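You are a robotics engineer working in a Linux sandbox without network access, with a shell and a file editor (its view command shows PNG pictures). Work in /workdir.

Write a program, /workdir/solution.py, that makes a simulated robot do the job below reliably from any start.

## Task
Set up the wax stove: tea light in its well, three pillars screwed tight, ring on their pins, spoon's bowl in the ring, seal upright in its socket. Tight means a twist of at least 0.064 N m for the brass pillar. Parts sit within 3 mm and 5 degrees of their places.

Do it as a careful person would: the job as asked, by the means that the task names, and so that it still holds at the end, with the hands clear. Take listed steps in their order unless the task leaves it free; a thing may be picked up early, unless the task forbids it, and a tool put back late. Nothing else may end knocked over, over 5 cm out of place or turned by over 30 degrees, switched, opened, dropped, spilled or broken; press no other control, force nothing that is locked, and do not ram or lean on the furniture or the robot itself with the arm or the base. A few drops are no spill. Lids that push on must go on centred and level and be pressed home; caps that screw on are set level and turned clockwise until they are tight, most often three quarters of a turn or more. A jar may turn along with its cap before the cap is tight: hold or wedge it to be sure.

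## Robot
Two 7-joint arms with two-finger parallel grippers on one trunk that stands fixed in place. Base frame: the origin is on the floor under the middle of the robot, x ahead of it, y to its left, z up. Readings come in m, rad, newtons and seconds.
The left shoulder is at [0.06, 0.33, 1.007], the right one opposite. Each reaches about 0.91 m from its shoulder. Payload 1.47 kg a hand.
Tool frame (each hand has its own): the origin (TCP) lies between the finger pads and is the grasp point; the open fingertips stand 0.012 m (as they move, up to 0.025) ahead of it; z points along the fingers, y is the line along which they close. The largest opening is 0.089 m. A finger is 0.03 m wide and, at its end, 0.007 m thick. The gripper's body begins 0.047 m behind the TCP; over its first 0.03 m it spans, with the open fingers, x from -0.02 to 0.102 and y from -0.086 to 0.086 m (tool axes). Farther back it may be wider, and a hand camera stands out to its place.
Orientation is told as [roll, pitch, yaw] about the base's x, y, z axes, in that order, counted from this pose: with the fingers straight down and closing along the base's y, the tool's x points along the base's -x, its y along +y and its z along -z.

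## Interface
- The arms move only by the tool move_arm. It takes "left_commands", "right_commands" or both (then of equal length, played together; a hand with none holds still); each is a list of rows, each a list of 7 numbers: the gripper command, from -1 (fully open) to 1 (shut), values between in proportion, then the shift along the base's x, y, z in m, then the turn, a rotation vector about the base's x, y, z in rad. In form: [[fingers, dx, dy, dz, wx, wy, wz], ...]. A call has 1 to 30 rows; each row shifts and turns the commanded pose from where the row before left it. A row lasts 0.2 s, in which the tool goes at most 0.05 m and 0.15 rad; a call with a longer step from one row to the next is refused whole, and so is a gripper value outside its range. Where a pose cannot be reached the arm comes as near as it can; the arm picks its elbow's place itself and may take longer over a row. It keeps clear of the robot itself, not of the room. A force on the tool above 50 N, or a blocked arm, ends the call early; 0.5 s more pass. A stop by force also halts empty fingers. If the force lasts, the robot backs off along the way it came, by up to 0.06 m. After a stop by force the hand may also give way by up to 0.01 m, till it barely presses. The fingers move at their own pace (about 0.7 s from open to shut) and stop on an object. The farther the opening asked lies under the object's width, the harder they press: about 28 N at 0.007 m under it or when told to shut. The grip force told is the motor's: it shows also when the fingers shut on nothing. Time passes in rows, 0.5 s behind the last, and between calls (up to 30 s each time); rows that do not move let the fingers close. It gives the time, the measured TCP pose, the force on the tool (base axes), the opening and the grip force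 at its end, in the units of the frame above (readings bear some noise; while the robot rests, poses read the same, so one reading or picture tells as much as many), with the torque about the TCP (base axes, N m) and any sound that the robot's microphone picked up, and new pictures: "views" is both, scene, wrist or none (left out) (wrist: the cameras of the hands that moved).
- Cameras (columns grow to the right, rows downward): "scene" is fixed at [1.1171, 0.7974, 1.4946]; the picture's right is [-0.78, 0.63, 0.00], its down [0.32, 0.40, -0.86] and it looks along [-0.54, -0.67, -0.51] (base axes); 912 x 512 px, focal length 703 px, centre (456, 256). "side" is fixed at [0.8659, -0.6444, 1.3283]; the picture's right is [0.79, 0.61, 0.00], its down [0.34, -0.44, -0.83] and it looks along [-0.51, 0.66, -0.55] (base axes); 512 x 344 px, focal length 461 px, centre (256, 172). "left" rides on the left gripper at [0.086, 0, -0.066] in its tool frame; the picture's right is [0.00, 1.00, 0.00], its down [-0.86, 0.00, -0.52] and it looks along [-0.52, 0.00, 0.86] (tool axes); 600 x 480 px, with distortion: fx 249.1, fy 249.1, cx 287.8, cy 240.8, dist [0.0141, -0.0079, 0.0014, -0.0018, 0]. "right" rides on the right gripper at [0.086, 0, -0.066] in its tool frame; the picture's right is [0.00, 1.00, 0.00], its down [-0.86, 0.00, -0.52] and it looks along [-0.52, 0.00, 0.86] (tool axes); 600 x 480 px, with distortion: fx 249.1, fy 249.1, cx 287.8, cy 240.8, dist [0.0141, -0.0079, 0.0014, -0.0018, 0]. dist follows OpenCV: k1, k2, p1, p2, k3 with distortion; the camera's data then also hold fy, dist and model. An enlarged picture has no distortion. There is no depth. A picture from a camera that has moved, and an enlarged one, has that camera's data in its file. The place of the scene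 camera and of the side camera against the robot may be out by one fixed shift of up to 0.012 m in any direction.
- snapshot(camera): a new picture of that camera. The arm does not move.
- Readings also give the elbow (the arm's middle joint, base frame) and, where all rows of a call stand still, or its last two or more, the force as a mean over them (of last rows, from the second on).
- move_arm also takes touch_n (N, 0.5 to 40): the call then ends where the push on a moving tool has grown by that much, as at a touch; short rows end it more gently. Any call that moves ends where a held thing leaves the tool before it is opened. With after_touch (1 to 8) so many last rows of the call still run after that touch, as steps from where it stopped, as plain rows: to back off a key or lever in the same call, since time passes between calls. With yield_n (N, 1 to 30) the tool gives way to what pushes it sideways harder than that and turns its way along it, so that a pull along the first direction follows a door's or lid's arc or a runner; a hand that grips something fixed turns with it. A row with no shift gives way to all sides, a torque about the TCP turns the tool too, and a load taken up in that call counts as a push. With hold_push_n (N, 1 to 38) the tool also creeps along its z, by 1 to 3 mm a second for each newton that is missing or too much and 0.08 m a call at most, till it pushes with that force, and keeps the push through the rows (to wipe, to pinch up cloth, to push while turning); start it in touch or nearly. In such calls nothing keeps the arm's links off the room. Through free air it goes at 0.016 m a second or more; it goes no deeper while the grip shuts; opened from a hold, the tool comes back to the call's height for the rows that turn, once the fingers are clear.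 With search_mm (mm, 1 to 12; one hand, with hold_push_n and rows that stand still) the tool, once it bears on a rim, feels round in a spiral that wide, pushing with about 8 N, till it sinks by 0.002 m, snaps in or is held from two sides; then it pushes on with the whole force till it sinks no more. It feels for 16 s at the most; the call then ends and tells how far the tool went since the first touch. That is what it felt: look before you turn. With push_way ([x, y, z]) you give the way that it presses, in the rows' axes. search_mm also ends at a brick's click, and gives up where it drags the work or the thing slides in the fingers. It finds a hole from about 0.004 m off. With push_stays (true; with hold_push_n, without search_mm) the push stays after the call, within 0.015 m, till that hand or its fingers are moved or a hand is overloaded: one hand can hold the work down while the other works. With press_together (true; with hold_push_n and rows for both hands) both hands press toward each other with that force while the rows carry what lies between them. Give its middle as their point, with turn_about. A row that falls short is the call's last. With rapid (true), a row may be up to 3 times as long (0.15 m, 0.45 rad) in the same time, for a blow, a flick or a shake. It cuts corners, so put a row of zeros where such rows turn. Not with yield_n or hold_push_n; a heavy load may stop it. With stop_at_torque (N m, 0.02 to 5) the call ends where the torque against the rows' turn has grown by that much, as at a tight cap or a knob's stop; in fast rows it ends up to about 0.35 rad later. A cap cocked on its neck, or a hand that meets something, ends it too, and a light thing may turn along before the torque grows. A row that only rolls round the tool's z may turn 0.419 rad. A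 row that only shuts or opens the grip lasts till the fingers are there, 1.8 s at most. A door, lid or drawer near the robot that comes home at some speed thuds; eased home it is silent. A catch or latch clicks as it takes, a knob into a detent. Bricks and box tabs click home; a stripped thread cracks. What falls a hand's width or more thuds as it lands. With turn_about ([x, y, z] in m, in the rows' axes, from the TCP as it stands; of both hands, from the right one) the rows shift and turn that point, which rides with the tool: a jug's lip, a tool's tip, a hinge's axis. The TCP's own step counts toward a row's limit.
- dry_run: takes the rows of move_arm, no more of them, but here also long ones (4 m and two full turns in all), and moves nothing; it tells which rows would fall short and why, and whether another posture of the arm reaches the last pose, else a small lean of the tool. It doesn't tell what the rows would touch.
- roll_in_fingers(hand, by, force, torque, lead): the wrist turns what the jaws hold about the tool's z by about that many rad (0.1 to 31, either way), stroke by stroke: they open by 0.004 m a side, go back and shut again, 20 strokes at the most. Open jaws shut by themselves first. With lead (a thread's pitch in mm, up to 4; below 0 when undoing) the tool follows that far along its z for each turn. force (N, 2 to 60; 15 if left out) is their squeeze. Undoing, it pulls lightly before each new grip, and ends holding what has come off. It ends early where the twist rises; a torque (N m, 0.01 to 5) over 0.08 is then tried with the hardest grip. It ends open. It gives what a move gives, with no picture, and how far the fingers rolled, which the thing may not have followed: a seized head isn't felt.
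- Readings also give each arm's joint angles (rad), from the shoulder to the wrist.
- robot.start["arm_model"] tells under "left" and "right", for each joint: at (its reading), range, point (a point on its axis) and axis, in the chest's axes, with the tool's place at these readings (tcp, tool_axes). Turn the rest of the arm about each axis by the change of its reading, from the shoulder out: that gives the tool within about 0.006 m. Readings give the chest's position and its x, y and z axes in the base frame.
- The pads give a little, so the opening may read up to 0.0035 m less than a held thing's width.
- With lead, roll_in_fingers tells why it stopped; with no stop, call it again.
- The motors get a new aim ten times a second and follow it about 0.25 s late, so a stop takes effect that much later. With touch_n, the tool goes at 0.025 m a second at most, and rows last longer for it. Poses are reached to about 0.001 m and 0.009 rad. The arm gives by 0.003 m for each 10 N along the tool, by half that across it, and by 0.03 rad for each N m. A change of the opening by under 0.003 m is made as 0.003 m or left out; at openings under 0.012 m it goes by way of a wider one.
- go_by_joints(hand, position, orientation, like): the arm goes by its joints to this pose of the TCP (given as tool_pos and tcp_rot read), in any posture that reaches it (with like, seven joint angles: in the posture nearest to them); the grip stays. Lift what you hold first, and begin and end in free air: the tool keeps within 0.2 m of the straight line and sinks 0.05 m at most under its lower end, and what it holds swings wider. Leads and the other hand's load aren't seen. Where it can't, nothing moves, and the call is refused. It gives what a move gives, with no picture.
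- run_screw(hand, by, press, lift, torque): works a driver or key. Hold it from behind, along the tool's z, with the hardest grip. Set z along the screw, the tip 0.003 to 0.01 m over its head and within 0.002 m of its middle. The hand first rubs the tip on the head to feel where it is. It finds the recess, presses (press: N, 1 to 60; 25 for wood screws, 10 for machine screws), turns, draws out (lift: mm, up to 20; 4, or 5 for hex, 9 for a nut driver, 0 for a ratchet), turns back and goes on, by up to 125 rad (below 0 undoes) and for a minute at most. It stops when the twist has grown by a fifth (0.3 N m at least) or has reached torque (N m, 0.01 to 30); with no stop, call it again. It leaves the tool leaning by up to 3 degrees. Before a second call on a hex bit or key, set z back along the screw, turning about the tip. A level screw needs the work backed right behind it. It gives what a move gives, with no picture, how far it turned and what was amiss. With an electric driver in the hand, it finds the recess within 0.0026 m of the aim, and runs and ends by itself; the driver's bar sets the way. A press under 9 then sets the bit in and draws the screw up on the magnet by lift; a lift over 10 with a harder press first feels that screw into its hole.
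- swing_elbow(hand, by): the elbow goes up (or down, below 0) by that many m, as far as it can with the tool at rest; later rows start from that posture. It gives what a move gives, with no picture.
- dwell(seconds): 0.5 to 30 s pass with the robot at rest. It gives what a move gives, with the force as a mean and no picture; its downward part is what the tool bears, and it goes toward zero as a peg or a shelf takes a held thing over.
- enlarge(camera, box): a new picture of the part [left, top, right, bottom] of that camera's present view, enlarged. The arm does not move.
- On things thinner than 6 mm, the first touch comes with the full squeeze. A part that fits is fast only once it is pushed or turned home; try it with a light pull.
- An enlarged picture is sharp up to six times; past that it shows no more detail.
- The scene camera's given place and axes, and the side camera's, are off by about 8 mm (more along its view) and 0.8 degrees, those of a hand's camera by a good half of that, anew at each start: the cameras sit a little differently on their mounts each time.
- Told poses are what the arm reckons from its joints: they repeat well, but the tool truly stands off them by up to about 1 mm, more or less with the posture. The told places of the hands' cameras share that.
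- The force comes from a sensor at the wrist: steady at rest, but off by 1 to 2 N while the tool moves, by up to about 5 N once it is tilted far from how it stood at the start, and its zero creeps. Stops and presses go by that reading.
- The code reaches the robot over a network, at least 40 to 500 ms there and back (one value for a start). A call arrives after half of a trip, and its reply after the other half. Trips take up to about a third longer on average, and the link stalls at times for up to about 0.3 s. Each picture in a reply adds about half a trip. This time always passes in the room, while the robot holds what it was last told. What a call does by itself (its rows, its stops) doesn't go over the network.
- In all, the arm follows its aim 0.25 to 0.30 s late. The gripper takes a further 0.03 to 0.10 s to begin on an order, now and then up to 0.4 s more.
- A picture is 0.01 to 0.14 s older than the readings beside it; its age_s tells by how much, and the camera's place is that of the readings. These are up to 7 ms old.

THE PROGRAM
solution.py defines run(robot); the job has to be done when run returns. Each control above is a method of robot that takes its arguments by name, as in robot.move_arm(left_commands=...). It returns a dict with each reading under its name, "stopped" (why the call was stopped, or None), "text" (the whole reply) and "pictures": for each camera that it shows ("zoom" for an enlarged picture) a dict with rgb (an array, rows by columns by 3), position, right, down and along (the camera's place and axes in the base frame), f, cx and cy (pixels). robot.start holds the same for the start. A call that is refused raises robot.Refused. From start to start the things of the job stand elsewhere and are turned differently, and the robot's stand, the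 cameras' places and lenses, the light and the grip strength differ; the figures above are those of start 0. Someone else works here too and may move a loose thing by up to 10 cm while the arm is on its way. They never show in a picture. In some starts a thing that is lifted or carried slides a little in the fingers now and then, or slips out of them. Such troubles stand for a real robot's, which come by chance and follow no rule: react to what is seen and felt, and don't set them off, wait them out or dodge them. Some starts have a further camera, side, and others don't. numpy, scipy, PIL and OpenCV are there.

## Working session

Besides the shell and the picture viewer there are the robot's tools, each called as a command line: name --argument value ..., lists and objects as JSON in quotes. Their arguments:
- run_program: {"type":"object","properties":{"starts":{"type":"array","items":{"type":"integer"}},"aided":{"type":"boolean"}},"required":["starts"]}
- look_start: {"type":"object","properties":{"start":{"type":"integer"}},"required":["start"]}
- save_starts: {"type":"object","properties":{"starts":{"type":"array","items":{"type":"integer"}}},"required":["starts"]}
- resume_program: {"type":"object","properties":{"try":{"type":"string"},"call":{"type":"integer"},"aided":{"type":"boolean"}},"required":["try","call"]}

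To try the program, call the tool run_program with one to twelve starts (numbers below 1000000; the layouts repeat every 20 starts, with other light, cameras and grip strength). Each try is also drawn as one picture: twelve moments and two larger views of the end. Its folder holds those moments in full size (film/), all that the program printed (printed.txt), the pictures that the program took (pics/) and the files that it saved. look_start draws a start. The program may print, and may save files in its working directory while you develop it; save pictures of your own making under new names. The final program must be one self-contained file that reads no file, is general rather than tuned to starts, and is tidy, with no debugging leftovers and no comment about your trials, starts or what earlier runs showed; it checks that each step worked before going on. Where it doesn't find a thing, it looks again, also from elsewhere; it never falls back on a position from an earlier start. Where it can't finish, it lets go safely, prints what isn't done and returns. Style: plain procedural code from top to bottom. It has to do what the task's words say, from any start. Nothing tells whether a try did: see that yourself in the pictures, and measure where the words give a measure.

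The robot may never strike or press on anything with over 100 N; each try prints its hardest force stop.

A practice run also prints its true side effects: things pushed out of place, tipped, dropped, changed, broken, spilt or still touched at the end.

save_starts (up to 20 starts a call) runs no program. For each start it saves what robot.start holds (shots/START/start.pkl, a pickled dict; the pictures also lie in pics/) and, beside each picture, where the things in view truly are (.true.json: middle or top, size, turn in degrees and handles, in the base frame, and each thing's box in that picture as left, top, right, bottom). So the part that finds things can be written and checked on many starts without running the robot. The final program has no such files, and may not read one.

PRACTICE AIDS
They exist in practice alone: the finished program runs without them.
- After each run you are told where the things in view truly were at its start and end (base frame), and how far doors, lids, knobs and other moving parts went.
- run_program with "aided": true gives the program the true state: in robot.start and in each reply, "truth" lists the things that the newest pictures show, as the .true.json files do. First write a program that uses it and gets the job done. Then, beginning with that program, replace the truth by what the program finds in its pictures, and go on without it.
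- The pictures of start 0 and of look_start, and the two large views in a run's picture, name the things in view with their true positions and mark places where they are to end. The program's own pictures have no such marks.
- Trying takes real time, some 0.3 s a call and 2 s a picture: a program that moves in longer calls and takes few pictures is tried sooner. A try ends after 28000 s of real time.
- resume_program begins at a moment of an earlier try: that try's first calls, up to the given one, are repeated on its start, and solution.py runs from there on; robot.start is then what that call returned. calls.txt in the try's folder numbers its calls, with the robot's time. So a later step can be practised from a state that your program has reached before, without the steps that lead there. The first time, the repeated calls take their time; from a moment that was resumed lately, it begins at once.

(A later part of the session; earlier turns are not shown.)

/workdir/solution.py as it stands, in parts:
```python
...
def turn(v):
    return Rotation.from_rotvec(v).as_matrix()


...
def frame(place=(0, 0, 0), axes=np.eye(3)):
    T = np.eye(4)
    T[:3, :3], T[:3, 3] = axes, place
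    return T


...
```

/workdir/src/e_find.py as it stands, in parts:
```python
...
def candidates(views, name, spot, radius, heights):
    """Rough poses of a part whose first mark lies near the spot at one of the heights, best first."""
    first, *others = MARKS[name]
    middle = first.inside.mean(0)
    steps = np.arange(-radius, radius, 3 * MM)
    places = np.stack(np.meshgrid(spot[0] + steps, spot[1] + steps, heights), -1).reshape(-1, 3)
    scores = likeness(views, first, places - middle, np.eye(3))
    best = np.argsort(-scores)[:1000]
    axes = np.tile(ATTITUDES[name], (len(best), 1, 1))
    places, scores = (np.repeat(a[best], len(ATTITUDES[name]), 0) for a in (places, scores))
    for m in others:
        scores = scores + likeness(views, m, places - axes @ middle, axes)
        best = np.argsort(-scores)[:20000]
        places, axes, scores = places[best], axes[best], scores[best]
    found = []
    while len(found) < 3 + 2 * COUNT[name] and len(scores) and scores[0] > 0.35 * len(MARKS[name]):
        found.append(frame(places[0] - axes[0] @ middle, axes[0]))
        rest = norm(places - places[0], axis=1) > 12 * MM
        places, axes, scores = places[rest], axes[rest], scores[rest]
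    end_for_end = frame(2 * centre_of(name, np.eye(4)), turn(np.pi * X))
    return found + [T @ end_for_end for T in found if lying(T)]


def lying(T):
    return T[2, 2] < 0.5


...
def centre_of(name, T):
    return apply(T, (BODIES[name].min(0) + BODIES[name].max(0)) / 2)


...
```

```bash
cd /workdir && cat src/g_steps.py; cat dev/build.sh; cat dev/hook.py
```

```text
# ---------------------------------------------------------------- the steps

ENTRY = {"tea light": WELL_DEPTH, "pillar": STUD_HEIGHT, "ring": 6.1 * MM, "spoon": 13.1 * MM,
         "seal": SOCKET_DEPTH}
SIGHT = {"tea light": 0.035, "pillar": 0.04, "ring": 0.055, "spoon": 0.08, "seal": 0.055}
THREAD = 2.3 * MM
RESTS = [frame(np.array(at) * MM) for at in ((15, 28, 0), (15, -28, 0), (82, 30, 0), (82, -30, 0))]
FINE = (3, 2, 1, 0.6, 0.5)


def look_again(job, hand, name, T, views):
    """Checks that a loose part is still at pose T, and gives its pose from all views of it."""
    view = look(job, hand, centre_of(name, T), SIGHT[name])
    found, matched = fit_loose(job, [view], name, T, FINE)
    if matched < 0.45 or norm(centre_of(name, found) - centre_of(name, T)) > 5 * MM:
        raise Setback(f"the {name} is not where it was seen")
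    views.append(view)
    return fit_loose(job, views, name, T, FINE)[0]


def pick_up(job, hand, grip, views):
    name, pose = grip.name, grip.source @ inv(grip.held)
    travel(job, hand, pose)
    set_fingers(job, hand, grip.opening)
    T = look_again(job, hand, name, grip.source, views)
    pose[:3, 3] = apply(T @ inv(grip.held), grip.point) - pose[:3, :3] @ grip.point
    if move(job, hand, pose, 0.01, touch_n=3):
        settle(job)
        pose, short = raised(tool(job, hand), 1.5 * MM), tool(job, hand)[2, 3] - pose[2, 3]
        if short > MM:
            tips = hand_boxes(grip.opening)[0].T / MM
            tips = block(np.linspace(*tips[0], 7), np.r_[tips[1], -tips[1]], tips[2, 1:])
            job.felt.append(apply(tool(job, hand), tips))
            raise Setback(f"the fingers met something beside the {name}")
        move(job, hand, pose)
    trim(job, hand, pose, grip.point, 0.6 * MM)
    T = look_again(job, hand, name, T, views)
    set_fingers(job, hand, 0)
    settle(job)
    if not -4 * MM < gap(job, hand) - grip.width < 2.5 * MM:
        set_fingers(job, hand, grip.opening)
        raise Setback(f"the fingers did not close on the {name} alone")
    job.loose[name] = [U for U in job.loose[name] if U is not grip.source]
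    held = inv(tool(job, hand)) @ T
    grip.held = grip.taken = frame(-apply(held @ inv(grip.held), grip.point) * Y) @ held
    grip.source, job.load[hand] = T, grip
    move(job, hand, raised(tool(job, hand), 15 * MM), 0.005)


def fit_load(view, grip):
    """The pose of a held part: about as it was taken, or else as little slid as the view allows."""
    across = view.wrist[:3, 1]
    level = unit(np.cross(Z, across))
    basis = frame(apply(view.wrist, grip.point), np.c_[level, across, np.cross(level, across)])
    spread = [0.0004, 0.0005, 0.004, 0.15 if grip.name == "spoon" else 0.01,
              0.02 if grip.name == "tea light" else 0.2, 0.01]
    before, best = inv(basis) @ view.wrist @ grip.taken, (0.3, view.wrist @ grip.held)
    for angle, shift in product((0, -0.15, 0.15, -0.3, 0.3, -0.5, 0.5), (0, 3, 6, 9, 12, 15, 18, -3, -6)):
        if best[0] < 0.9 - abs(angle):
            guess = basis @ nudge(np.r_[shift * MM * Z, angle * Y]) @ before
            T, matched = fit([view], SHAPES[grip.name], guess, spread, FINE, basis)
            slide = inv(basis) @ T @ inv(before)
            rating = matched - norm(rotvec(slide[:3, :3])) - 5 * norm(slide[:3, 3])
            if matched > 0.55 and rating > best[0]:
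                best = rating, T
    return best[1]


def measure_load(job, hand):
    """Finds how the part sits in the fingers now; tells whether it has slid."""
    grip = job.load[hand]
    settle(job)
    view = look(job, hand, centre_of(grip.name, tool(job, hand) @ grip.held), 1.2 * SIGHT[grip.name])
    grip.held = inv(view.wrist) @ fit_load(view, grip)
    slid = norm(apply(grip.held - grip.taken, BODIES[grip.name]), axis=1).max() > 3 * MM
    if slid:
        grip.taken = grip.held
    return slid


def measure_base(job, hand, views):
    """Finds the base anew in the views; false if they show that it is not where it was."""
    load = job.load[hand]
    hidden = on_the_stove(job) + (solids(load.name, views[0].wrist @ load.held) if load else [])
    spread = [0.003, 0.003, 0.0007, 0.002, 0.002, 0.02]
    T, matched = fit(views, SHAPES["base"], job.base, spread, (5,) + FINE, hidden=hidden, least=25)
    if matched < 0.45:
        return False
    job.base = T
    return True


def carry_over(job, hand, seat):
    """Brings the load over its seat, and checks there that it and the base are as they were."""
    grip = job.load[hand]
    for _ in range(4):
        take_turn(job, hand)
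        travel(job, hand, job.base @ seat @ inv(grip.held))
        slid = measure_load(job, hand)
        there = measure_base(job, hand, [look(job, hand, job.base[:3, 3], 0.11)])
        if there and not slid:
            return seat
        if not there:
            find_base(job, OTHER[hand])
        cost, seat = best_seat(job, hand, grip, [seat @ spin(-heading(seat[:3, 0]))])
        if cost > 2 * TOO_COSTLY:
            break
    raise Setback(f"the {grip.name} could not be brought over its place")


def lower_into(job, hand, seat, entry, rest):
    """Lowers the load into a seat that is entry deep; tells whether it bears there, rest high."""
    grip = job.load[hand]
    slack = max(0.5 * (entry - rest), 2 * MM)

    def aim(height):
        return job.base @ frame(height * Z) @ seat @ inv(grip.held)

    def is_down(lowest):
        settle(job)
        x, y, z = (inv(job.base @ seat) @ tool(job, hand) @ grip.held)[:3, 3]
        return lowest < z - rest < slack and np.hypot(x, y) < 7 * MM

    for attempt in range(3):
        if move(job, hand, aim(entry + 8 * MM), 0.01, touch_n=3):
            move(job, hand, raised(tool(job, hand), 8 * MM))
        measure_load(job, hand)
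        if not measure_base(job, hand, [look(job, hand, apply(job.base, seat[:3, 3] / 2), 0.085)]):
            return False
        move(job, hand, aim(entry + 4 * MM), 0.01, touch_n=3)
        trim(job, hand, aim(entry + 4 * MM), grip.held[:3, 3], 0.5 * MM)
        if move(job, hand, raised(tool(job, hand), rest - entry - 9 * MM), 0.002, touch_n=3):
            if is_down(-6 * MM):
                return True
            if entry and grip.name != "spoon":
                play(job, hand, [[job.grip[hand], 0, 0, 0, 0, 0, 0]] * 3, hold_push_n=5,
                     search_mm=3 + attempt, push_way=(-job.base[:3, 2]).tolist())
        measure_load(job, hand)  # a part may give way in the fingers before its seat is felt
        if is_down(-3 * MM):
            return True
        move(job, hand, raised(tool(job, hand), entry - rest))
    return False


def let_go(job, hand):
    grip, job.load[hand] = job.load[hand], None
    job.loose[grip.name].insert(0, tool(job, hand) @ grip.held)
    set_fingers(job, hand, let_go_opening(grip))


def put_back(job, hand):
    """Sets the load down where it was taken from."""
    grip = job.load[hand]
    take_turn(job, hand)
    pose = grip.source @ inv(grip.held)
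    travel(job, hand, pose)
    move(job, hand, raised(pose, -5 * MM), 0.005, touch_n=3)
    let_go(job, hand)


def screw_pose(job, hand, seat):
    foot = job.base @ seat
    return posed(job, hand, apply(foot, (SCREW_HOLD + THREAD) * Z), np.pi, swing(Z, foot[:3, 2]))


def reach_for_screwing(job, seat):
    """Brings a hand's open fingers round the pillar that stands on a stud; gives that hand."""
    cost, hand = min((awkwardness(job, h, screw_pose(job, h, seat)) + (h in job.parked), h) for h in SIDE)
    if cost == np.inf:
        raise Unfinished("neither arm reaches a pillar's stud from above")
    take_turn(job, hand)
    travel(job, hand, screw_pose(job, hand, seat))
    set_fingers(job, hand, 0.026)
    if not measure_base(job, hand, [look(job, hand, apply(job.base, seat[:3, 3]), 0.08)]):
        find_base(job, hand)
        raise Setback("the base is not where it was seen")
    if move(job, hand, screw_pose(job, hand, seat), 0.01, touch_n=3):
        raise Setback("the fingers met something beside the pillar")
    trim(job, hand, screw_pose(job, hand, seat), np.zeros(3), 0.6 * MM)
    return hand


def screw_tight(job, hand):
    """Turns the pillar between the fingers clockwise, till it stands a twist well over the one asked."""
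    for _ in range(2):
        reply = call(job, "roll_in_fingers", hand=hand, by=22, force=15, torque=0.085, lead=0.8)
        tight = "twist" in (reply["stopped"] or "")
        if tight:
            call(job, "roll_in_fingers", hand=hand, by=0.5, force=15, torque=0.1)
            break
    set_fingers(job, hand, 0.026)
    if not tight:
        raise Setback("the pillar did not come tight")


def sits_in(T, seat, within):
    off = inv(seat) @ T
    return max(norm(off[:2, 3]), abs(off[2, 3])) < within and angle_between(off[:3, 2], Z) < np.radians(4)


def misplaced(job, views):
    """Those of the parts put on the stove that the views show not to sit in their places."""
    for name, seat in job.done:
        hidden = [points for other, T in job.done if T is not seat and T[2, 3] + MM > seat[2, 3]
                  for points in solids(other, job.base @ T)]
        T, matched = fit(views, SHAPES[name], job.base @ seat, [0.003] * 3 + [0.05] * 2 + [0.2],
                         FINE, hidden=hidden, least=25)
        newest = seat is job.done[-1][1]
        if matched < 0.35 or newest and not (matched > 0 and sits_in(T, job.base @ seat, 2 * MM)):
            yield name, seat


def inspect(job):
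    """Looks at the stove from several sides. What does not sit in its place counts as loose again."""
    hand, wrong = min(SIDE, key=lambda h: h in job.parked), job.done
    for twists in ((1.2, 2.9), (2.2, 4.2), (0.6, 3.6)):
        views = two_views(job, hand, apply(job.base, 0.02 * Z), 0.1, twists)
        if not measure_base(job, hand, views):
            find_base(job, hand)
            continue
        wrong = [(name, seat) for name, seat in misplaced(job, views) if any(seat is T for _, T in wrong)]
        if not wrong:
            return
    for name, seat in wrong:
        job.loose[name].insert(0, job.base @ seat)
    job.done = [(name, seat) for name, seat in job.done if not any(seat is T for _, T in wrong)]
    raise Setback("not seen in place: " + ", ".join(name for name, _ in wrong))


def carry_to(job, name, views, poses, places):
    """Takes one of the parts at these poses and lowers it into a place; gives the hand and the seat."""
    chosen = plan(job, name, poses, places)
    direct = chosen is not None
    if not direct and name in ("pillar", "seal"):
        chosen = plan(job, name, poses, RESTS)
    if chosen is None:
        job.felt.clear()
        raise Setback(f"no way was found to take the {name}")
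    hand, grip, seat = chosen
    pick_up(job, hand, grip, views)
    entry, rest = (ENTRY[name], THREAD if name == "pillar" else grip.drop) if direct else (0, 0)
    for _ in range(2):
        seat = carry_over(job, hand, seat)
        if lower_into(job, hand, seat, entry, rest):
            if direct:
                return hand, seat
            let_go(job, hand)
            raise Setback(f"the {name} was stood up on the way, to be taken anew")
    raise Setback(f"the {name} did not go down into its place")


def bring(job, name, places):
    """One go at taking a loose part to one of the places on the base, and making it fast."""
    views, poses = find(job, name)
    within = (4.5 if name == "pillar" else 2) * MM
    there = [(T, P) for T, P in product(poses, places) if sits_in(T, job.base @ P, within)]
    if there:
        T, seat = there[0]
        hand, seat = nearer_hand(T[:3, 3]), seat @ spin(heading((inv(job.base) @ T)[:3, 0]))
        job.loose[name].sort(key=lambda U: U is not T)
    else:
        hand, seat = carry_to(job, name, views, poses, places)
        let_go(job, hand)
    if name == "pillar":
        now, wanted = tool(job, hand), screw_pose(job, hand, seat)
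        if norm(now[:3, 3] - wanted[:3, 3]) > 2.5 * MM or angle_between(now[:3, 2], wanted[:3, 2]) > 0.035:
            hand = reach_for_screwing(job, seat)
        screw_tight(job, hand)
    job.loose[name].pop(0)
    job.done.append((name, seat))


def free_hands(job):
    """Sets down what the hands hold, and lifts them clear."""
    for hand in sorted(SIDE, key=lambda h: h in job.parked):
        try:
            if job.load[hand]:
                put_back(job, hand)
            rise(job, hand)
        except Setback as setback:
            print("Setback:", setback)


STEPS = [("tea light", [frame(WELL - WELL_DEPTH * Z)]),
         ("pillar", [frame(at) for at in STUDS]),
         ("ring", [frame(WELL + PILLAR_HEIGHT * Z)]),
         ("spoon", [frame(WELL + (PILLAR_HEIGHT + RING_HEIGHT) * Z)]),
         ("seal", [frame(SOCKET - SOCKET_DEPTH * Z)])]


def steps_left(job):
    """The parts that are not all in their places, in order, each with its free places."""
    free = [(name, [P for P in places if all(norm(T[:3, 3] - P[:3, 3]) > MM for _, T in job.done)])
            for name, places in STEPS]
    return [(name, places) for name, places in free if places]


def assemble(job):
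    """Does the steps in their order, checks the stove after each, and begins one again after a setback."""
    most_done = 0
    while job.setbacks < 10:
        try:
            free_hands(job)
            if job.done or job.setbacks:
                inspect(job)
            if not steps_left(job):
                return
            if len(job.done) > most_done:
                most_done, job.setbacks = len(job.done), 0
            bring(job, *steps_left(job)[0])
        except Setback as setback:
            print("Setback:", setback)
            job.setbacks += 1
    raise Unfinished("one step failed too often")


def new_job(robot):
    """What is known as the work goes on."""
    start = robot.start
    chest = np.array(start["chest position"])
    return SimpleNamespace(
        robot=robot, now=start, settled=False, lens=start["pictures"], parked=set(), setbacks=0,
        shoulder={h: chest + start["arm_model"][h]["point"][0] for h in SIDE},
        grip={h: -1.0 for h in SIDE}, load={h: None for h in SIDE}, mount={h: np.eye(4) for h in SIDE},
        table=0.76,  # a first guess at its height, till the base has been measured
        base=None, fixed=[], felt=[], loose={name: [] for name, _ in STEPS}, done=[])


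def run(robot):
    job = new_job(robot)
    try:
        get_bearings(job)
        assemble(job)
        for hand in sorted(SIDE, key=lambda h: h in job.parked):
            park(job, hand)
        print("The wax stove is set up.")
    except (Unfinished, Setback, robot.Refused) as trouble:
        print(f"Stopped: {trouble}. Not done:", ", ".join(name for name, _ in steps_left(job)))
        free_hands(job)


#!/bin/bash
# build.sh [extra files]: dev build with hooks ; build.sh final : clean build
cd /workdir
if [ "$1" = final ]; then cat src/[a-y]_*.py > solution.py; else cat src/[a-y]_*.py dev/hook.py "$@" > solution.py; fi
python3 -m py_compile solution.py && wc -l solution.py; rm -rf __pycache__


# ---- DEV HOOKS
import pickle as _pk, time as _time, os as _os, builtins as _bi
np.set_printoptions(suppress=True, linewidth=200, precision=2)
_J = []
def say(*a):
    with open('dbg.txt', 'a') as f:
        _bi.print('%6.1f' % _J[0].now['t'] if _J else '', *a, file=f)
def print(*a):
    say('PRINT', *a); _bi.print(*a)
def show(T):
    return '%s ax %s yaw %.1f' % (np.round(T[:3, 3] * 1e3, 1), np.round(np.degrees(np.arcsin(T[:2, 2].clip(-1, 1))), 1), np.degrees(np.arctan2(T[1, 0], T[0, 0])))
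_call, _look, _fit, _plan, _bring, _detect, _cal, _ml, _mb, _new = call, look, fit, plan, bring, detect, calibrate, measure_load, measure_base, new_job
_n = [0]; _last = [None]; _quiet = [0]
_TN = {'base': 'marble stove base', 'tea light': 'tea light', 'pillar': 'brass pillar', 'ring': 'brass ring', 'spoon': 'melting spoon', 'seal': 'wax seal'}
_MID = {k: np.array(v) for k, v in {'base': [0, 0, -7], 'tea light': [0, 0, 8], 'pillar': [0, 0, 28.5], 'ring': [0, 0, 3.5], 'spoon': [42.5, 0, -1.8], 'seal': [0, 0, 42]}.items()}
def _true(r, name, T):
    L = r.get('truth') or []
    L = [t for t in (L['things'] if isinstance(L, dict) else L) if t['name'] == _TN.get(name) and 'centre' in t]
    return min(L, key=lambda t: norm(apply(T, _MID[name] * MM) - t['centre'])) if L else None
def _err(name, T):
    t = _true(_last[0], name, T)
    return 'ERR %s t%s' % (((apply(T, _MID[name] * MM) - t['centre']) * 1e3).round(1), t.get('tilt')) if t else ''
def call(job, control, **k):
    if not _J: _J.append(job)
    _n[0] += 1
    r = _call(job, control, **k); _last[0] = r
    if 'truth' in r:
        for h in SIDE:
            g = job.load[h]
            if g and h + '_tool_pos' in r and control != 'enlarge':
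                t = _true(r, g.name, (tool(job, h) @ g.held))
                if t:
                    c = apply(inv(tool(job, h)), t['centre']) * 1e3
                    if getattr(g, '_c', None) is None or norm(c - g._c) > 1.8:
                        say('      TRUE in hand', g.name, c.round(1), 'est', (apply(g.held, _MID[g.name] * MM) * 1e3).round(1), 'tilt', t.get('tilt'), 'z', t['centre'][2], 'call', _n[0]); g._c = c
    if control == 'dry_run':
        if 'fall short' in r['text']: say('#%d' % _n[0], 'dry', r['text'][:200].replace('\n', ' '))
    elif control not in ('enlarge', 'dwell'):
        h = k.get('hand') or ('left' if 'left_commands' in k else 'right')
        opt = ' '.join('%s=%s' % (a, b) for a, b in k.items() if not a.endswith('_commands') and a not in ('hand', 'push_way'))
        extra = [l for l in r['text'].split('\n') if not l.startswith(('left_', 'right_', 'chest', 't:', 'stopped', 'left joints', 'right joints'))]
        say('#%d' % _n[0], control if control != 'move_arm' else 'mv%d' % len(k[h + '_commands']), h[0], opt, np.array(r[h + '_tool_pos']) * 1e3, 'F', r[h + '_contact_force'], 'gap %.1f' % (1e3 * r[h + '_finger_gap']), 'j7 ' + ','.join('%.1f' % r[h + '_joint angles'][i] for i in (0, 2, 4, 6)), (r['stopped'] or '').replace('the force on the tool changed by as much as was asked; the commanded pose now lies on the row', 'TOUCH').replace('stopped in ', '')[:110].split("'s line")[0], *extra)
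    return r
def look(job, hand, point, radius):
    v = _look(job, hand, point, radius); v.n = _n[0]
    d = {k: x for k, x in vars(v).items() if k != 'maps'}; d['gap'] = gap(job, hand); d['hand'] = hand; d['truth'] = _last[0].get('truth')
    d['file'] = sorted(f for f in _os.listdir('pics') if f.endswith('.png'))[-1] if _os.path.isdir('pics') else None
    d['jpg'] = cv2.imencode('.jpg', _last[0]['pictures']['zoom']['rgb'], [1, 98, cv2.IMWRITE_JPEG_SAMPLING_FACTOR, cv2.IMWRITE_JPEG_SAMPLING_FACTOR_444])[1]
    with open('views.pkl', 'ab') as f: _pk.dump(d, f)
    return v
def fit(views, shape, T, spread, reaches, basis=None, hidden=(), **k):
    out, q = _fit(views, shape, T, spread, reaches, basis, hidden, **k)
    name = ([k for k in SHAPES if SHAPES[k][0] is shape[0]] + ['?'])[0]
    if not (_quiet[0] and _qs and len(views) == 1 and name != 'base'):
      with open('fits.pkl', 'ab') as f: _pk.dump(dict(views=[getattr(v, 'n', -1) for v in views], name=name, T0=T, T=out, q=q, spread=spread, reaches=reaches, basis=basis, hidden=[h.astype('f4') for h in hidden], kind=_quiet[0]), f)
    if not _quiet[0]: say('   fit', name, [getattr(v, 'n', -1) for v in views], show(out), 'q %.2f' % q, 'moved', np.round((out[:3, 3] - T[:3, 3]) * 1e3, 1), _err(name, out))
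    elif _quiet[0] == 'detect': _qs.append(q)
    return out, q
_qs = []
def detect(job, views, name, spot, radius):
    _quiet[0] = 'detect'; del _qs[:]; t = _time.process_time()
    out = _detect(job, views, name, spot, radius); _quiet[0] = 0
    say('   detect', name, [v.n for v in views], '%.1fs' % (_time.process_time() - t), np.array(_qs), ' | '.join(show(T) + ' ' + _err(name, T) for T in out))
    return out
def calibrate(job, hand):
    _quiet[0] = 'detect'; del _qs[:]
    ok = _cal(job, hand); _quiet[0] = 0
    say('CAL', hand, ok, np.array(_qs[1::2]), show(job.mount[hand]), 'base', show(job.base), 'table %.4f' % job.table); return ok
def plan(job, name, poses, places):
    t = _time.process_time(); out = _plan(job, name, poses, places)
    if out:
        h, g, seat = out; a, b = g.source @ inv(g.held), job.base @ seat @ inv(g.held)
        say('PLAN', name, h, '%.1fs cost %.1f open %.0f' % (_time.process_time() - t, g.cost, g.opening * 1e3), 'held', show(g.held), 'seat', show(seat), *['lean %.2f tw %.2f st %.3f' % (norm(lean_and_twist(job, h, P)[0]), lean_and_twist(job, h, P)[1], stretch(job, h, P)) for P in (a, b)])
    return out
def measure_load(job, hand):
    b = job.load[hand].held; _quiet[0] = 'detect'; del _qs[:]; s = _ml(job, hand); _quiet[0] = 0
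    say('   load [%d]' % _n[0], show(job.load[hand].held), 'moved', ((job.load[hand].held - b)[:3, 3] * 1e3).round(1), 'q %.2f max %.2f n %d' % (_qs[0], np.nan_to_num(_qs).max(), len(_qs)), 'SLID' if s else '', _err(job.load[hand].name, tool(job, hand) @ job.load[hand].held)); return s
def bring(job, name, places):
    say('BRING', name, 'after call', _n[0])
    with open('states.pkl', 'ab') as f: _pk.dump((_n[0], {k: v for k, v in vars(job).items() if k not in ('robot', 'now', 'lens')}, {h: {k: v for k, v in job.lens[h].items()} for h in SIDE} if not _os.path.getsize('states.pkl') else None), f)
    return _bring(job, name, places)
```

```bash
cd /workdir && python3 - <<'E'
import re
p='src/e_find.py'
s=open(p).read()
s=s.replace("""    end_for_end = frame(2 * centre_of(name, np.eye(4)), turn(np.pi * X))
    return found + [T @ end_for_end for T in found if lying(T)]
""","""    return found + [end_for_end(name, T) for T in found if lying(T)]


def end_for_end(name, T):
    return T @ frame(2 * centre_of(name, np.eye(4)), turn(np.pi * X))
""")
open(p,'w').write(s)
E
dev/build.sh; cat dev/lib.py; ls runs | tail -20; python3 -m pyflakes solution.py 2>&1 | head
```

```text
1433 solution.py
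import sys,pickle,glob,os
sys.path.insert(0,'/workdir/dev')
for _f in sorted(glob.glob('/workdir/src/[a-y]_*.py')): exec(compile(open(_f).read(),_f,'exec'))
from truth import load as truth
from mont import mont
np.set_printoptions(suppress=True,linewidth=200,precision=2)
def records(f):
    out=[]
    with open(f,'rb') as h:
        while True:
            try: out.append(pickle.load(h))
            except EOFError: return out
def mkview(d):
    v=SimpleNamespace(**d); v.rgb=cv2.imdecode(d['jpg'],1); v.maps=channels(v.rgb); blank_fingers(v,v.gap); return v
def views_of(run,ns=None): return [mkview(d) for d in records(run+'/views.pkl') if ns is None or d['n'] in ns]
def show(T): return '%s ax %s yaw %.1f'%(T[:3,3]*1e3,np.degrees(T[:2,2]),np.degrees(np.arctan2(T[1,0],T[0,0])))
def overlay(v,name,T,reach=1.5,hidden=(),size=400,channel=None,pad=1.35,shape=None):
    shape=shape or SHAPES[name]
    P=project(v,apply(T,np.vstack([p.points for p in shape]))); c=(P.min(0)+P.max(0))/2; k=size/(np.ptp(P,axis=0).max()*pad)
    src=v.rgb
    if channel:
        m=v.maps[channel]; lo,hi=np.nanpercentile(m,[.2,99.9]); src=np.dstack([(np.nan_to_num((m-lo)/(hi-lo)).clip(0,1)*255).astype(np.uint8)]*3)
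    im=cv2.warpAffine(src,np.array([[k,0,size/2-k*c[0]],[0,k,size/2-k*c[1]]]),(size,size),flags=cv2.INTER_CUBIC)
    f=lambda p:tuple(np.round(((p-c)*k+size/2)*16).astype(int).tolist())
    for part,spots,normals in visible_outlines(v,shape,T,list(hidden)):
        off,found,shown=find_edges(v,part,spots,normals,reach*MM)[:3]
        px=project(v,spots); sc=v.f/np.median(apply(inv(v.pose),spots)[:,2])
        for p,n,o,fo,sh in zip(px,normals,off,found,shown):
            cv2.circle(im,f(p),18,(0,255,0) if sh else (0,0,255),-1,cv2.LINE_AA,4)
            if fo: cv2.circle(im,f(p+n*o*sc),18,(255,0,255),-1,cv2.LINE_AA,4)
    cv2.putText(im,str(v.n),(3,12),0,.45,(255,255,0)); return im
011_start42
011_start43
011_start45
011_start47
011_start48
011_start49
011_start64
012_start45
013_start50
013_start51
013_start52
013_start53
013_start54
013_start55
013_start56
013_start57
013_start58
013_start61
013_start62
013_start65
python3.13: No module named pyflakes
```

run_program --starts '[50]' --aided true

```text
start 50: the program ran to its end; ended at 704 s after 358 calls; force stops 0; side effects: none; picture: runs/014_start50/film.png
truly, at the start (base frame, m): marble stove base middle [0.481, 0.08, 0.774], turned -154.0 degrees; tea light middle [0.482, 0.38, 0.775], turned 52.0 degrees; brass ring middle [0.54, -0.076, 0.783], turned -89.0 degrees; melting spoon middle [0.464, -0.104, 0.784], turned -89.0 degrees; wax seal middle [0.478, -0.245, 0.801], turned 166.0 degrees; brass pillar middle [0.536, 0.4, 0.796], turned -96.0 degrees; brass pillar middle [0.53, 0.345, 0.796], turned -96.0 degrees; brass pillar middle [0.525, 0.291, 0.796], turned -96.0 degrees; spoon tray middle [0.513, -0.116, 0.772], turned -89.0 degrees; brush cap middle [0.65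, -0.207, 0.768], turned 10.0 degrees; water brush middle [0.712, 0.023, 0.769], turned -89.0 degrees; pillar tray middle [0.495, 0.349, 0.767], turned -96.0 degrees; mixing saucer middle [0.675, -0.34, 0.768], turned -90.0 degrees; scrap paper middle [0.791, -0.142, 0.763], its own corners [[0.69, -0.062, 0.763], [0.677, -0.202, 0.763], [0.893, -0.221, 0.763], [0.905, -0.082, 0.763]], 100% lying open
truly, at the end (base frame, m): marble stove base middle [0.48, 0.081, 0.774], turned -153.0 degrees; tea light middle [0.518, 0.1, 0.784], turned 37.0 degrees; brass ring middle [0.517, 0.1, 0.835], turned -34.0 degrees; melting spoon middle [0.56, 0.105, 0.837], turned 7.0 degrees; wax seal middle [0.428, 0.054, 0.813], turned -156.0 degrees; brass pillar middle [0.533, 0.124, 0.81], turned 162.0 degrees; brass pillar middle [0.488, 0.101, 0.81], turned -179.0 degrees; brass pillar middle [0.53, 0.074, 0.81], turned -99.0 degrees; pillar tray middle [0.495, 0.349, 0.767], turned -96.0 degrees
The wax stove is set up.
```

run_program --starts '[51,52,53,54,55,56,57,58,61,62,65,66]' --aided true

```text
start 51: the program ran to its end; ended at 879 s after 388 calls; force stops 0; side effects: none; picture: runs/015_start51/film.png
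truly, at the start (base frame, m): marble stove base middle [0.622, -0.039, 0.774], turned -14.0 degrees; tea light middle [0.692, 0.125, 0.768], turned 39.0 degrees; brass ring middle [0.66, -0.192, 0.783], turned -89.0 degrees; melting spoon middle [0.608, -0.28, 0.78], turned 12.0 degrees; wax seal middle [0.637, -0.345, 0.801], turned -166.0 degrees; brass pillar middle [0.673, 0.331, 0.796], turned -88.0 degrees; brass pillar middle [0.675, 0.276, 0.796], turned -88.0 degrees; brass pillar middle [0.676, 0.221, 0.796], turned -88.0 degrees; spoon tray middle [0.633, -0.233, 0.772], turned -89.0 degrees; pillar tray middle [0.64, 0.275, 0.767], turned -88.0 degrees
truly, at the end (base frame, m): marble stove base middle [0.621, -0.039, 0.774], turned -15.0 degrees; tea light middle [0.581, -0.028, 0.784], turned 104.0 degrees; brass ring middle [0.581, -0.028, 0.835], turned -15.0 degrees; melting spoon middle [0.545, -0.004, 0.837], turned 146.0 degrees; wax seal middle [0.677, -0.054, 0.813], turned -147.0 degrees; brass pillar middle [0.588, 0.0, 0.81], turned -138.0 degrees; brass pillar middle [0.552, -0.036, 0.81], turned -46.0 degrees; brass pillar middle [0.601, -0.048, 0.81], turned -42.0 degrees
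truly, parts that move: heat tool switch slides from 0 (shut) to 12 (open) mm: 0 at the start, 0 to 0 on the way, 0 at the end
The wax stove is set up.

start 52: the program ran to its end; ended at 783 s after 347 calls; force stops 0; side effects: none; picture: runs/015_start52/film.png
truly, at the start (base frame, m): marble stove base middle [0.504, 0.04, 0.774], turned -73.0 degrees; tea light middle [0.508, 0.34, 0.775], turned 82.0 degrees; brass ring middle [0.527, -0.149, 0.783], turned -85.0 degrees; melting spoon middle [0.476, -0.277, 0.777], turned -48.0 degrees; wax seal middle [0.622, -0.141, 0.801], turned 123.0 degrees; brass pillar middle [0.574, 0.327, 0.796], turned -106.0 degrees; brass pillar middle [0.559, 0.274, 0.796], turned -106.0 degrees; brass pillar middle [0.544, 0.221, 0.796], turned -106.0 degrees; pillar tray middle [0.525, 0.283, 0.767], turned -106.0 degrees; spoon tray middle [0.502, -0.191, 0.772], turned -85.0 degrees; lemon pencil middle [0.788, 0.264, 0.769], turned -119.0 degrees; yellow pencil middle [0.795, 0.259, 0.769], turned -119.0 degrees; orange pencil middle [0.802, 0.255, 0.769], turned -119.0 degrees; scarlet pencil middle [0.809, 0.251, 0.769], turned -119.0 degrees; cherry pencil middle [0.817, 0.247, 0.769], turned -119.0 degrees; magenta pencil middle [0.824, 0.243, 0.769], turned -119.0 degrees
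truly, at the end (base frame, m): marble stove base middle [0.503, 0.041, 0.774], turned -72.0 degrees; tea light middle [0.49, 0.081, 0.784], turned 20.0 degrees; brass ring middle [0.49, 0.08, 0.835], turned 168.0 degrees; melting spoon middle [0.464, 0.115, 0.837], turned 127.0 degrees; wax seal middle [0.52, -0.014, 0.813], turned 143.0 degrees; brass pillar middle [0.484, 0.052, 0.81], turned 159.0 degrees; brass pillar middle [0.468, 0.1, 0.81], turned 154.0 degrees; brass pillar middle [0.517, 0.09, 0.81], turned -128.0 degrees; pillar tray middle [0.525, 0.283, 0.767], turned -106.0 degrees; spoon tray middle [0.502, -0.191, 0.772], turned -85.0 degrees
The wax stove is set up.

start 53: the program ran to its end; ended at 791 s after 378 calls; force stops 0; side effects: none; picture: runs/015_start53/film.png
truly, at the start (base frame, m): marble stove base middle [0.466, -0.102, 0.774], turned -165.0 degrees; tea light middle [0.41, 0.162, 0.775], turned 58.0 degrees; brass ring middle [0.517, -0.29, 0.783], turned -97.0 degrees; melting spoon middle [0.399, -0.337, 0.774], turned 121.0 degrees; wax seal middle [0.483, -0.36, 0.809], turned -77.0 degrees; brass pillar middle [0.492, 0.252, 0.796], turned -84.0 degrees; brass pillar middle [0.498, 0.198, 0.796], turned -84.0 degrees; brass pillar middle [0.504, 0.143, 0.796], turned -84.0 degrees; spoon tray middle [0.484, -0.326, 0.772], turned -97.0 degrees; brush cap middle [0.65, -0.357, 0.768], turned 10.0 degrees; mixing saucer middle [0.675, -0.49, 0.768], turned -90.0 degrees; sponge middle [0.66, -0.62, 0.776]; pillar tray middle [0.463, 0.194, 0.767], turned -84.0 degrees; scrap paper middle [0.791, -0.292, 0.763], its own corners [[0.69, -0.213, 0.763], [0.677, -0.352, 0.763], [0.892, -0.371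, 0.763], [0.905, -0.232, 0.763]], 100% lying open; water brush middle [0.712, -0.128, 0.769], turned -89.0 degrees
truly, at the end (base frame, m): marble stove base middle [0.465, -0.102, 0.774], turned -165.0 degrees; tea light middle [0.506, -0.091, 0.784], turned -146.0 degrees; brass ring middle [0.506, -0.091, 0.835], turned -45.0 degrees; melting spoon middle [0.548, -0.095, 0.837], turned -5.0 degrees; wax seal middle [0.409, -0.117, 0.813], turned -40.0 degrees; brass pillar middle [0.526, -0.071, 0.81], turned -97.0 degrees; brass pillar middle [0.477, -0.084, 0.81], turned -49.0 degrees; brass pillar middle [0.513, -0.119, 0.81], turned -51.0 degrees; spoon tray middle [0.484, -0.326, 0.772], turned -97.0 degrees; pillar tray middle [0.463, 0.194, 0.767], turned -84.0 degrees
The wax stove is set up.

start 54: the program ran to its end; ended at 756 s after 369 calls; force stops 0; side effects: none; picture: runs/015_start54/film.png
truly, at the start (base frame, m): marble stove base middle [0.565, 0.008, 0.774], turned -22.0 degrees; tea light middle [0.571, 0.166, 0.775], turned 84.0 degrees; brass ring middle [0.613, -0.179, 0.783], turned -102.0 degrees; melting spoon middle [0.503, -0.203, 0.775], turned -72.0 degrees; wax seal middle [0.578, -0.244, 0.809], turned 180.0 degrees; brass pillar middle [0.592, 0.28, 0.796], turned -74.0 degrees; brass pillar middle [0.607, 0.227, 0.796], turned -74.0 degrees; brass pillar middle [0.622, 0.174, 0.796], turned -74.0 degrees; spoon tray middle [0.578, -0.212, 0.772], turned -102.0 degrees; pillar tray middle [0.574, 0.217, 0.767], turned -74.0 degrees; brush cap middle [0.75, -0.307, 0.768], turned 10.0 degrees; mixing saucer middle [0.775, -0.44, 0.768], turned -90.0 degrees; sponge middle [0.76, -0.57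, 0.776]; water brush middle [0.812, -0.078, 0.769], turned -89.0 degrees
truly, at the end (base frame, m): marble stove base middle [0.564, 0.009, 0.774], turned -23.0 degrees; tea light middle [0.526, 0.025, 0.784], turned 91.0 degrees; brass ring middle [0.526, 0.026, 0.835], turned -24.0 degrees; melting spoon middle [0.484, 0.035, 0.837], turned 167.0 degrees; wax seal middle [0.617, -0.014, 0.813], turned -170.0 degrees; brass pillar middle [0.537, 0.052, 0.81], turned -108.0 degrees; brass pillar middle [0.497, 0.022, 0.81], turned -39.0 degrees; brass pillar middle [0.543, 0.002, 0.81], turned -37.0 degrees; pillar tray middle [0.574, 0.217, 0.767], turned -74.0 degrees
The wax stove is set up.

start 55: the program ran to its end; ended at 770 s after 365 calls; force stops 0; side effects: none; picture: runs/015_start55/film.png
truly, at the start (base frame, m): marble stove base middle [0.576, 0.12, 0.774], turned 136.0 degrees; tea light middle [0.512, 0.339, 0.775], turned -75.0 degrees; brass ring middle [0.608, -0.095, 0.783], turned -89.0 degrees; melting spoon middle [0.533, -0.124, 0.784], turned -89.0 degrees; wax seal middle [0.617, -0.189, 0.809], turned -89.0 degrees; brass pillar middle [0.579, 0.435, 0.796], turned -81.0 degrees; brass pillar middle [0.588, 0.38, 0.796], turned -81.0 degrees; brass pillar middle [0.597, 0.326, 0.796], turned -81.0 degrees; spoon tray middle [0.581, -0.135, 0.772], turned -89.0 degrees; brush cap middle [0.75, -0.207, 0.768], turned 10.0 degrees; water brush middle [0.812, 0.022, 0.769], turned -89.0 degrees; pillar tray middle [0.553, 0.375, 0.767], turned -81.0 degrees
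truly, at the end (base frame, m): marble stove base middle [0.576, 0.12, 0.774], turned 136.0 degrees; tea light middle [0.607, 0.092, 0.784], turned -157.0 degrees; brass ring middle [0.606, 0.091, 0.835], turned 16.0 degrees; melting spoon middle [0.625, 0.053, 0.837], turned -64.0 degrees; wax seal middle [0.534, 0.161, 0.813], turned -50.0 degrees; brass pillar middle [0.586, 0.07, 0.81], turned -112.0 degrees; brass pillar middle [0.598, 0.119, 0.81], turned -32.0 degrees; brass pillar middle [0.634, 0.084, 0.81], turned -32.0 degrees; pillar tray middle [0.553, 0.375, 0.767], turned -80.0 degrees
The wax stove is set up.

start 56: the program ran to its end; ended at 848 s after 369 calls; force stops 0; side effects: none; picture: runs/015_start56/film.png
truly, at the start (base frame, m): marble stove base middle [0.473, 0.108, 0.774], turned -148.0 degrees; tea light middle [0.43, 0.346, 0.775], turned 52.0 degrees; brass ring middle [0.487, -0.085, 0.783], turned -101.0 degrees; melting spoon middle [0.407, -0.097, 0.784], turned -101.0 degrees; wax seal middle [0.395, -0.215, 0.801], turned 121.0 degrees; brass pillar middle [0.499, 0.413, 0.796], turned -99.0 degrees; brass pillar middle [0.491, 0.358, 0.796], turned -99.0 degrees; brass pillar middle [0.482, 0.304, 0.796], turned -99.0 degrees; spoon tray middle [0.452, -0.119, 0.772], turned -101.0 degrees; brush cap middle [0.65, -0.207, 0.768], turned 10.0 degrees; pillar tray middle [0.456, 0.364, 0.767], turned -99.0 degrees; water brush middle [0.712, 0.022, 0.769], turned -89.0 degrees; mixing saucer middle [0.675, -0.34, 0.768], turned -90.0 degrees; scrap paper middle [0.791, -0.142, 0.763], its own corners [[0.69, -0.063, 0.763], [0.677, -0.202, 0.763], [0.892, -0.221, 0.763], [0.905, -0.082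, 0.763]], 100% lying open
truly, at the end (base frame, m): marble stove base middle [0.472, 0.108, 0.774], turned -148.0 degrees; tea light middle [0.509, 0.13, 0.784], turned 51.0 degrees; brass ring middle [0.508, 0.13, 0.835], turned -28.0 degrees; melting spoon middle [0.55, 0.132, 0.837], turned 2.0 degrees; wax seal middle [0.424, 0.077, 0.813], turned 149.0 degrees; brass pillar middle [0.523, 0.106, 0.81], turned 168.0 degrees; brass pillar middle [0.479, 0.129, 0.81], turned 165.0 degrees; brass pillar middle [0.521, 0.156, 0.81], turned -118.0 degrees; pillar tray middle [0.455, 0.364, 0.767], turned -99.0 degrees
Setback: the pillar left the fingers
The wax stove is set up.

start 57: the program ran to its end; ended at 777 s after 350 calls; force stops 0; side effects: none; picture: runs/015_start57/film.png
truly, at the start (base frame, m): marble stove base middle [0.485, 0.017, 0.776], turned -49.0 degrees; tea light middle [0.426, 0.234, 0.775], turned 37.0 degrees; brass ring middle [0.482, -0.234, 0.783], turned -95.0 degrees; melting spoon middle [0.354, -0.187, 0.767], turned -137.0 degrees; wax seal middle [0.436, -0.323, 0.809], turned -137.0 degrees; brass pillar middle [0.471, 0.335, 0.796], turned -88.0 degrees; brass pillar middle [0.473, 0.281, 0.796], turned -88.0 degrees; brass pillar middle [0.475, 0.226, 0.796], turned -88.0 degrees; spoon tray middle [0.45, -0.271, 0.772], turned -95.0 degrees; brush cap middle [0.6, -0.307, 0.768], turned 10.0 degrees; pillar tray middle [0.438, 0.279, 0.767], turned -88.0 degrees; water brush middle [0.662, -0.078, 0.769], turned -125.0 degrees; mixing saucer middle [0.625, -0.44, 0.768], turned -90.0 degrees
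truly, at the end (base frame, m): marble stove base middle [0.484, 0.018, 0.776], turned -49.0 degrees; tea light middle [0.456, 0.05, 0.785], turned 28.0 degrees; brass ring middle [0.455, 0.05, 0.836], turned -49.0 degrees; melting spoon middle [0.418, 0.071, 0.838], turned 151.0 degrees; wax seal middle [0.521, -0.025, 0.816], turned -114.0 degrees; brass pillar middle [0.478, 0.069, 0.811], turned -127.0 degrees; brass pillar middle [0.428, 0.06, 0.81], turned -46.0 degrees; brass pillar middle [0.461, 0.022, 0.811], turned -47.0 degrees; pillar tray middle [0.438, 0.279, 0.767], turned -88.0 degrees; spoon tray middle [0.45, -0.271, 0.772], turned -95.0 degrees; brush cap middle [0.6, -0.307, 0.768], turned 10.0 degrees; mixing saucer middle [0.625, -0.44, 0.768], turned -90.0 degrees; sponge middle [0.61, -0.57, 0.776]
The wax stove is set up.

start 58: the program ran to its end; ended at 1026 s after 400 calls; force stops 0; side effects: none; picture: runs/015_start58/film.png
truly, at the start (base frame, m): marble stove base middle [0.564, -0.068, 0.774], turned 24.0 degrees; tea light middle [0.571, 0.287, 0.767], turned 156.0 degrees; brass ring middle [0.617, -0.272, 0.783], turned -89.0 degrees; melting spoon middle [0.5, -0.387, 0.767], turned -78.0 degrees; wax seal middle [0.626, -0.367, 0.809], turned -89.0 degrees; brass pillar middle [0.629, 0.205, 0.796], turned -111.0 degrees; brass pillar middle [0.609, 0.153, 0.796], turned -111.0 degrees; brass pillar middle [0.59, 0.102, 0.796], turned -111.0 degrees; pillar tray middle [0.577, 0.166, 0.767], turned -111.0 degrees; spoon tray middle [0.59, -0.313, 0.772], turned -89.0 degrees
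truly, at the end (base frame, m): marble stove base middle [0.564, -0.067, 0.774], turned 24.0 degrees; tea light middle [0.525, -0.085, 0.784], turned 52.0 degrees; brass ring middle [0.521, -0.092, 0.842], turned 142.0 degrees; melting spoon middle [0.5, -0.387, 0.767], turned -78.0 degrees; wax seal middle [0.626, -0.367, 0.809], turned -89.0 degrees; brass pillar middle [0.508, -0.108, 0.81], turned 145.0 degrees; brass pillar middle [0.554, -0.088, 0.81], turned -147.0 degrees; brass pillar middle [0.514, -0.058, 0.81], turned -66.0 degrees; spoon tray middle [0.59, -0.313, 0.772], turned -89.0 degrees; chipboard gift tag middle [0.76, 0.585, 0.761], turned -82.0 degrees
Setback: the tea light is not where it was seen
Setback: the ring left the fingers
Setback: not seen in place: pillar
Stopped: the pillar is nowhere to be seen. Not done: pillar, ring, spoon, seal

start 61: the program ran to its end; ended at 734 s after 366 calls; force stops 0; side effects: none; picture: runs/015_start61/film.png
truly, at the start (base frame, m): marble stove base middle [0.627, -0.05, 0.774], turned -47.0 degrees; tea light middle [0.541, 0.19, 0.768], turned 151.0 degrees; brass ring middle [0.669, -0.272, 0.783], turned -90.0 degrees; melting spoon middle [0.536, -0.35, 0.776], turned 136.0 degrees; wax seal middle [0.649, -0.358, 0.809], turned 141.0 degrees; brass pillar middle [0.694, 0.232, 0.796], turned -95.0 degrees; brass pillar middle [0.689, 0.177, 0.796], turned -95.0 degrees; brass pillar middle [0.685, 0.122, 0.796], turned -95.0 degrees; spoon tray middle [0.642, -0.312, 0.772], turned -90.0 degrees; brush cap middle [0.8, -0.357, 0.768], turned 10.0 degrees; mixing saucer middle [0.825, -0.49, 0.768], turned -90.0 degrees; water brush middle [0.862, -0.128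, 0.769], turned -89.0 degrees
truly, at the end (base frame, m): marble stove base middle [0.626, -0.049, 0.774], turned -47.0 degrees; tea light middle [0.597, -0.019, 0.784], turned 141.0 degrees; brass ring middle [0.598, -0.018, 0.835], turned -47.0 degrees; melting spoon middle [0.563, 0.007, 0.837], turned 143.0 degrees; wax seal middle [0.665, -0.091, 0.813], turned 175.0 degrees; brass pillar middle [0.618, 0.001, 0.81], turned -108.0 degrees; brass pillar middle [0.569, -0.01, 0.81], turned -49.0 degrees; brass pillar middle [0.604, -0.047, 0.81], turned -48.0 degrees
Setback: the tea light is not where it was seen
The wax stove is set up.

start 62: the program ran to its end; ended at 898 s after 361 calls; force stops 0; side effects: none; picture: runs/015_start62/film.png
truly, at the start (base frame, m): marble stove base middle [0.46, 0.138, 0.774], turned 12.0 degrees; tea light middle [0.447, 0.309, 0.775], turned 156.0 degrees; brass ring middle [0.533, -0.048, 0.783], turned -93.0 degrees; melting spoon middle [0.425, -0.079, 0.783], turned 85.0 degrees; wax seal middle [0.562, -0.229, 0.801], turned 176.0 degrees; brass pillar middle [0.533, 0.41, 0.796], turned -104.0 degrees; brass pillar middle [0.52, 0.357, 0.796], turned -104.0 degrees; brass pillar middle [0.506, 0.303, 0.796], turned -104.0 degrees; spoon tray middle [0.502, -0.087, 0.772], turned -93.0 degrees; pillar tray middle [0.486, 0.365, 0.767], turned -104.0 degrees; brush cap middle [0.65, -0.207, 0.768], turned 10.0 degrees
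truly, at the end (base frame, m): marble stove base middle [0.457, 0.141, 0.774], turned 11.0 degrees; tea light middle [0.416, 0.133, 0.784], turned 122.0 degrees; brass ring middle [0.416, 0.133, 0.835], turned 11.0 degrees; melting spoon middle [0.376, 0.118, 0.837], turned -159.0 degrees; wax seal middle [0.513, 0.152, 0.813], turned -151.0 degrees; brass pillar middle [0.443, 0.123, 0.81], turned 163.0 degrees; brass pillar middle [0.394, 0.114, 0.81], turned 160.0 degrees; brass pillar middle [0.41, 0.161, 0.81], turned -116.0 degrees; pillar tray middle [0.486, 0.365, 0.767], turned -104.0 degrees
truly, parts that move: heat tool switch slides from 0 (shut) to 12 (open) mm: 0 at the start, 0 to 0 on the way, 0 at the end
The wax stove is set up.

start 65: the program ran to its end; ended at 776 s after 389 calls; force stops 0; side effects: none; picture: runs/015_start65/film.png
truly, at the start (base frame, m): marble stove base middle [0.576, 0.025, 0.774], turned -15.0 degrees; tea light middle [0.689, 0.284, 0.768], turned 172.0 degrees; brass ring middle [0.583, -0.155, 0.783], turned -80.0 degrees; melting spoon middle [0.528, -0.331, 0.776], turned -89.0 degrees; wax seal middle [0.6, -0.344, 0.801], turned -151.0 degrees; brass pillar middle [0.599, 0.289, 0.796], turned -82.0 degrees; brass pillar middle [0.607, 0.234, 0.796], turned -82.0 degrees; brass pillar middle [0.614, 0.18, 0.796], turned -82.0 degrees; pillar tray middle [0.572, 0.23, 0.767], turned -82.0 degrees; spoon tray middle [0.563, -0.199, 0.772], turned -80.0 degrees; brush cap middle [0.75, -0.307, 0.768], turned 10.0 degrees
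truly, at the end (base frame, m): marble stove base middle [0.576, 0.026, 0.774], turned -15.0 degrees; tea light middle [0.536, 0.037, 0.784], turned 174.0 degrees; brass ring middle [0.536, 0.037, 0.835], turned -15.0 degrees; melting spoon middle [0.5, 0.061, 0.837], turned 145.0 degrees; wax seal middle [0.631, 0.011, 0.813], turned -116.0 degrees; brass pillar middle [0.543, 0.065, 0.81], turned -107.0 degrees; brass pillar middle [0.556, 0.016, 0.81], turned -37.0 degrees; brass pillar middle [0.507, 0.029, 0.81], turned -41.0 degrees; pillar tray middle [0.572, 0.23, 0.767], turned -82.0 degrees; spoon tray middle [0.563, -0.199, 0.772], turned -80.0 degrees
truly, parts that move: heat tool switch slides from 0 (shut) to 12 (open) mm: 0 at the start, 0 to 0 on the way, 0 at the end
Setback: the spoon left the fingers
The wax stove is set up.

start 66: the program ran to its end; ended at 806 s after 347 calls; force stops 0; side effects: none; picture: runs/015_start66/film.png
truly, at the start (base frame, m): marble stove base middle [0.543, 0.142, 0.776], turned -8.0 degrees; tea light middle [0.468, 0.358, 0.775], turned 26.0 degrees; brass ring middle [0.519, -0.06, 0.783], turned -84.0 degrees; melting spoon middle [0.435, -0.182, 0.776], turned -18.0 degrees; wax seal middle [0.456, -0.104, 0.809], turned -73.0 degrees; brass pillar middle [0.503, 0.399, 0.796], turned -76.0 degrees; brass pillar middle [0.517, 0.346, 0.796], turned -76.0 degrees; brass pillar middle [0.53, 0.292, 0.796], turned -76.0 degrees; pillar tray middle [0.483, 0.337, 0.767], turned -76.0 degrees; spoon tray middle [0.495, -0.103, 0.772], turned -84.0 degrees; brush cap middle [0.65, -0.207, 0.768], turned 10.0 degrees; lemon pencil middle [0.738, 0.314, 0.769], turned -119.0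 degrees; yellow pencil middle [0.745, 0.31, 0.769], turned -119.0 degrees; water brush middle [0.712, 0.023, 0.769], turned -126.0 degrees; orange pencil middle [0.752, 0.305, 0.769], turned -119.0 degrees; scarlet pencil middle [0.759, 0.301, 0.769], turned -119.0 degrees
truly, at the end (base frame, m): marble stove base middle [0.541, 0.142, 0.776], turned -7.0 degrees; tea light middle [0.499, 0.147, 0.785], turned 41.0 degrees; brass ring middle [0.498, 0.147, 0.836], turned -7.0 degrees; melting spoon middle [0.455, 0.146, 0.837], turned -178.0 degrees; wax seal middle [0.598, 0.135, 0.816], turned -67.0 degrees; brass pillar middle [0.472, 0.136, 0.81], turned -109.0 degrees; brass pillar middle [0.522, 0.13, 0.811], turned -34.0 degrees; brass pillar middle [0.502, 0.176, 0.811], turned -25.0 degrees; pillar tray middle [0.483, 0.337, 0.767], turned -76.0 degrees
The wax stove is set up.
```

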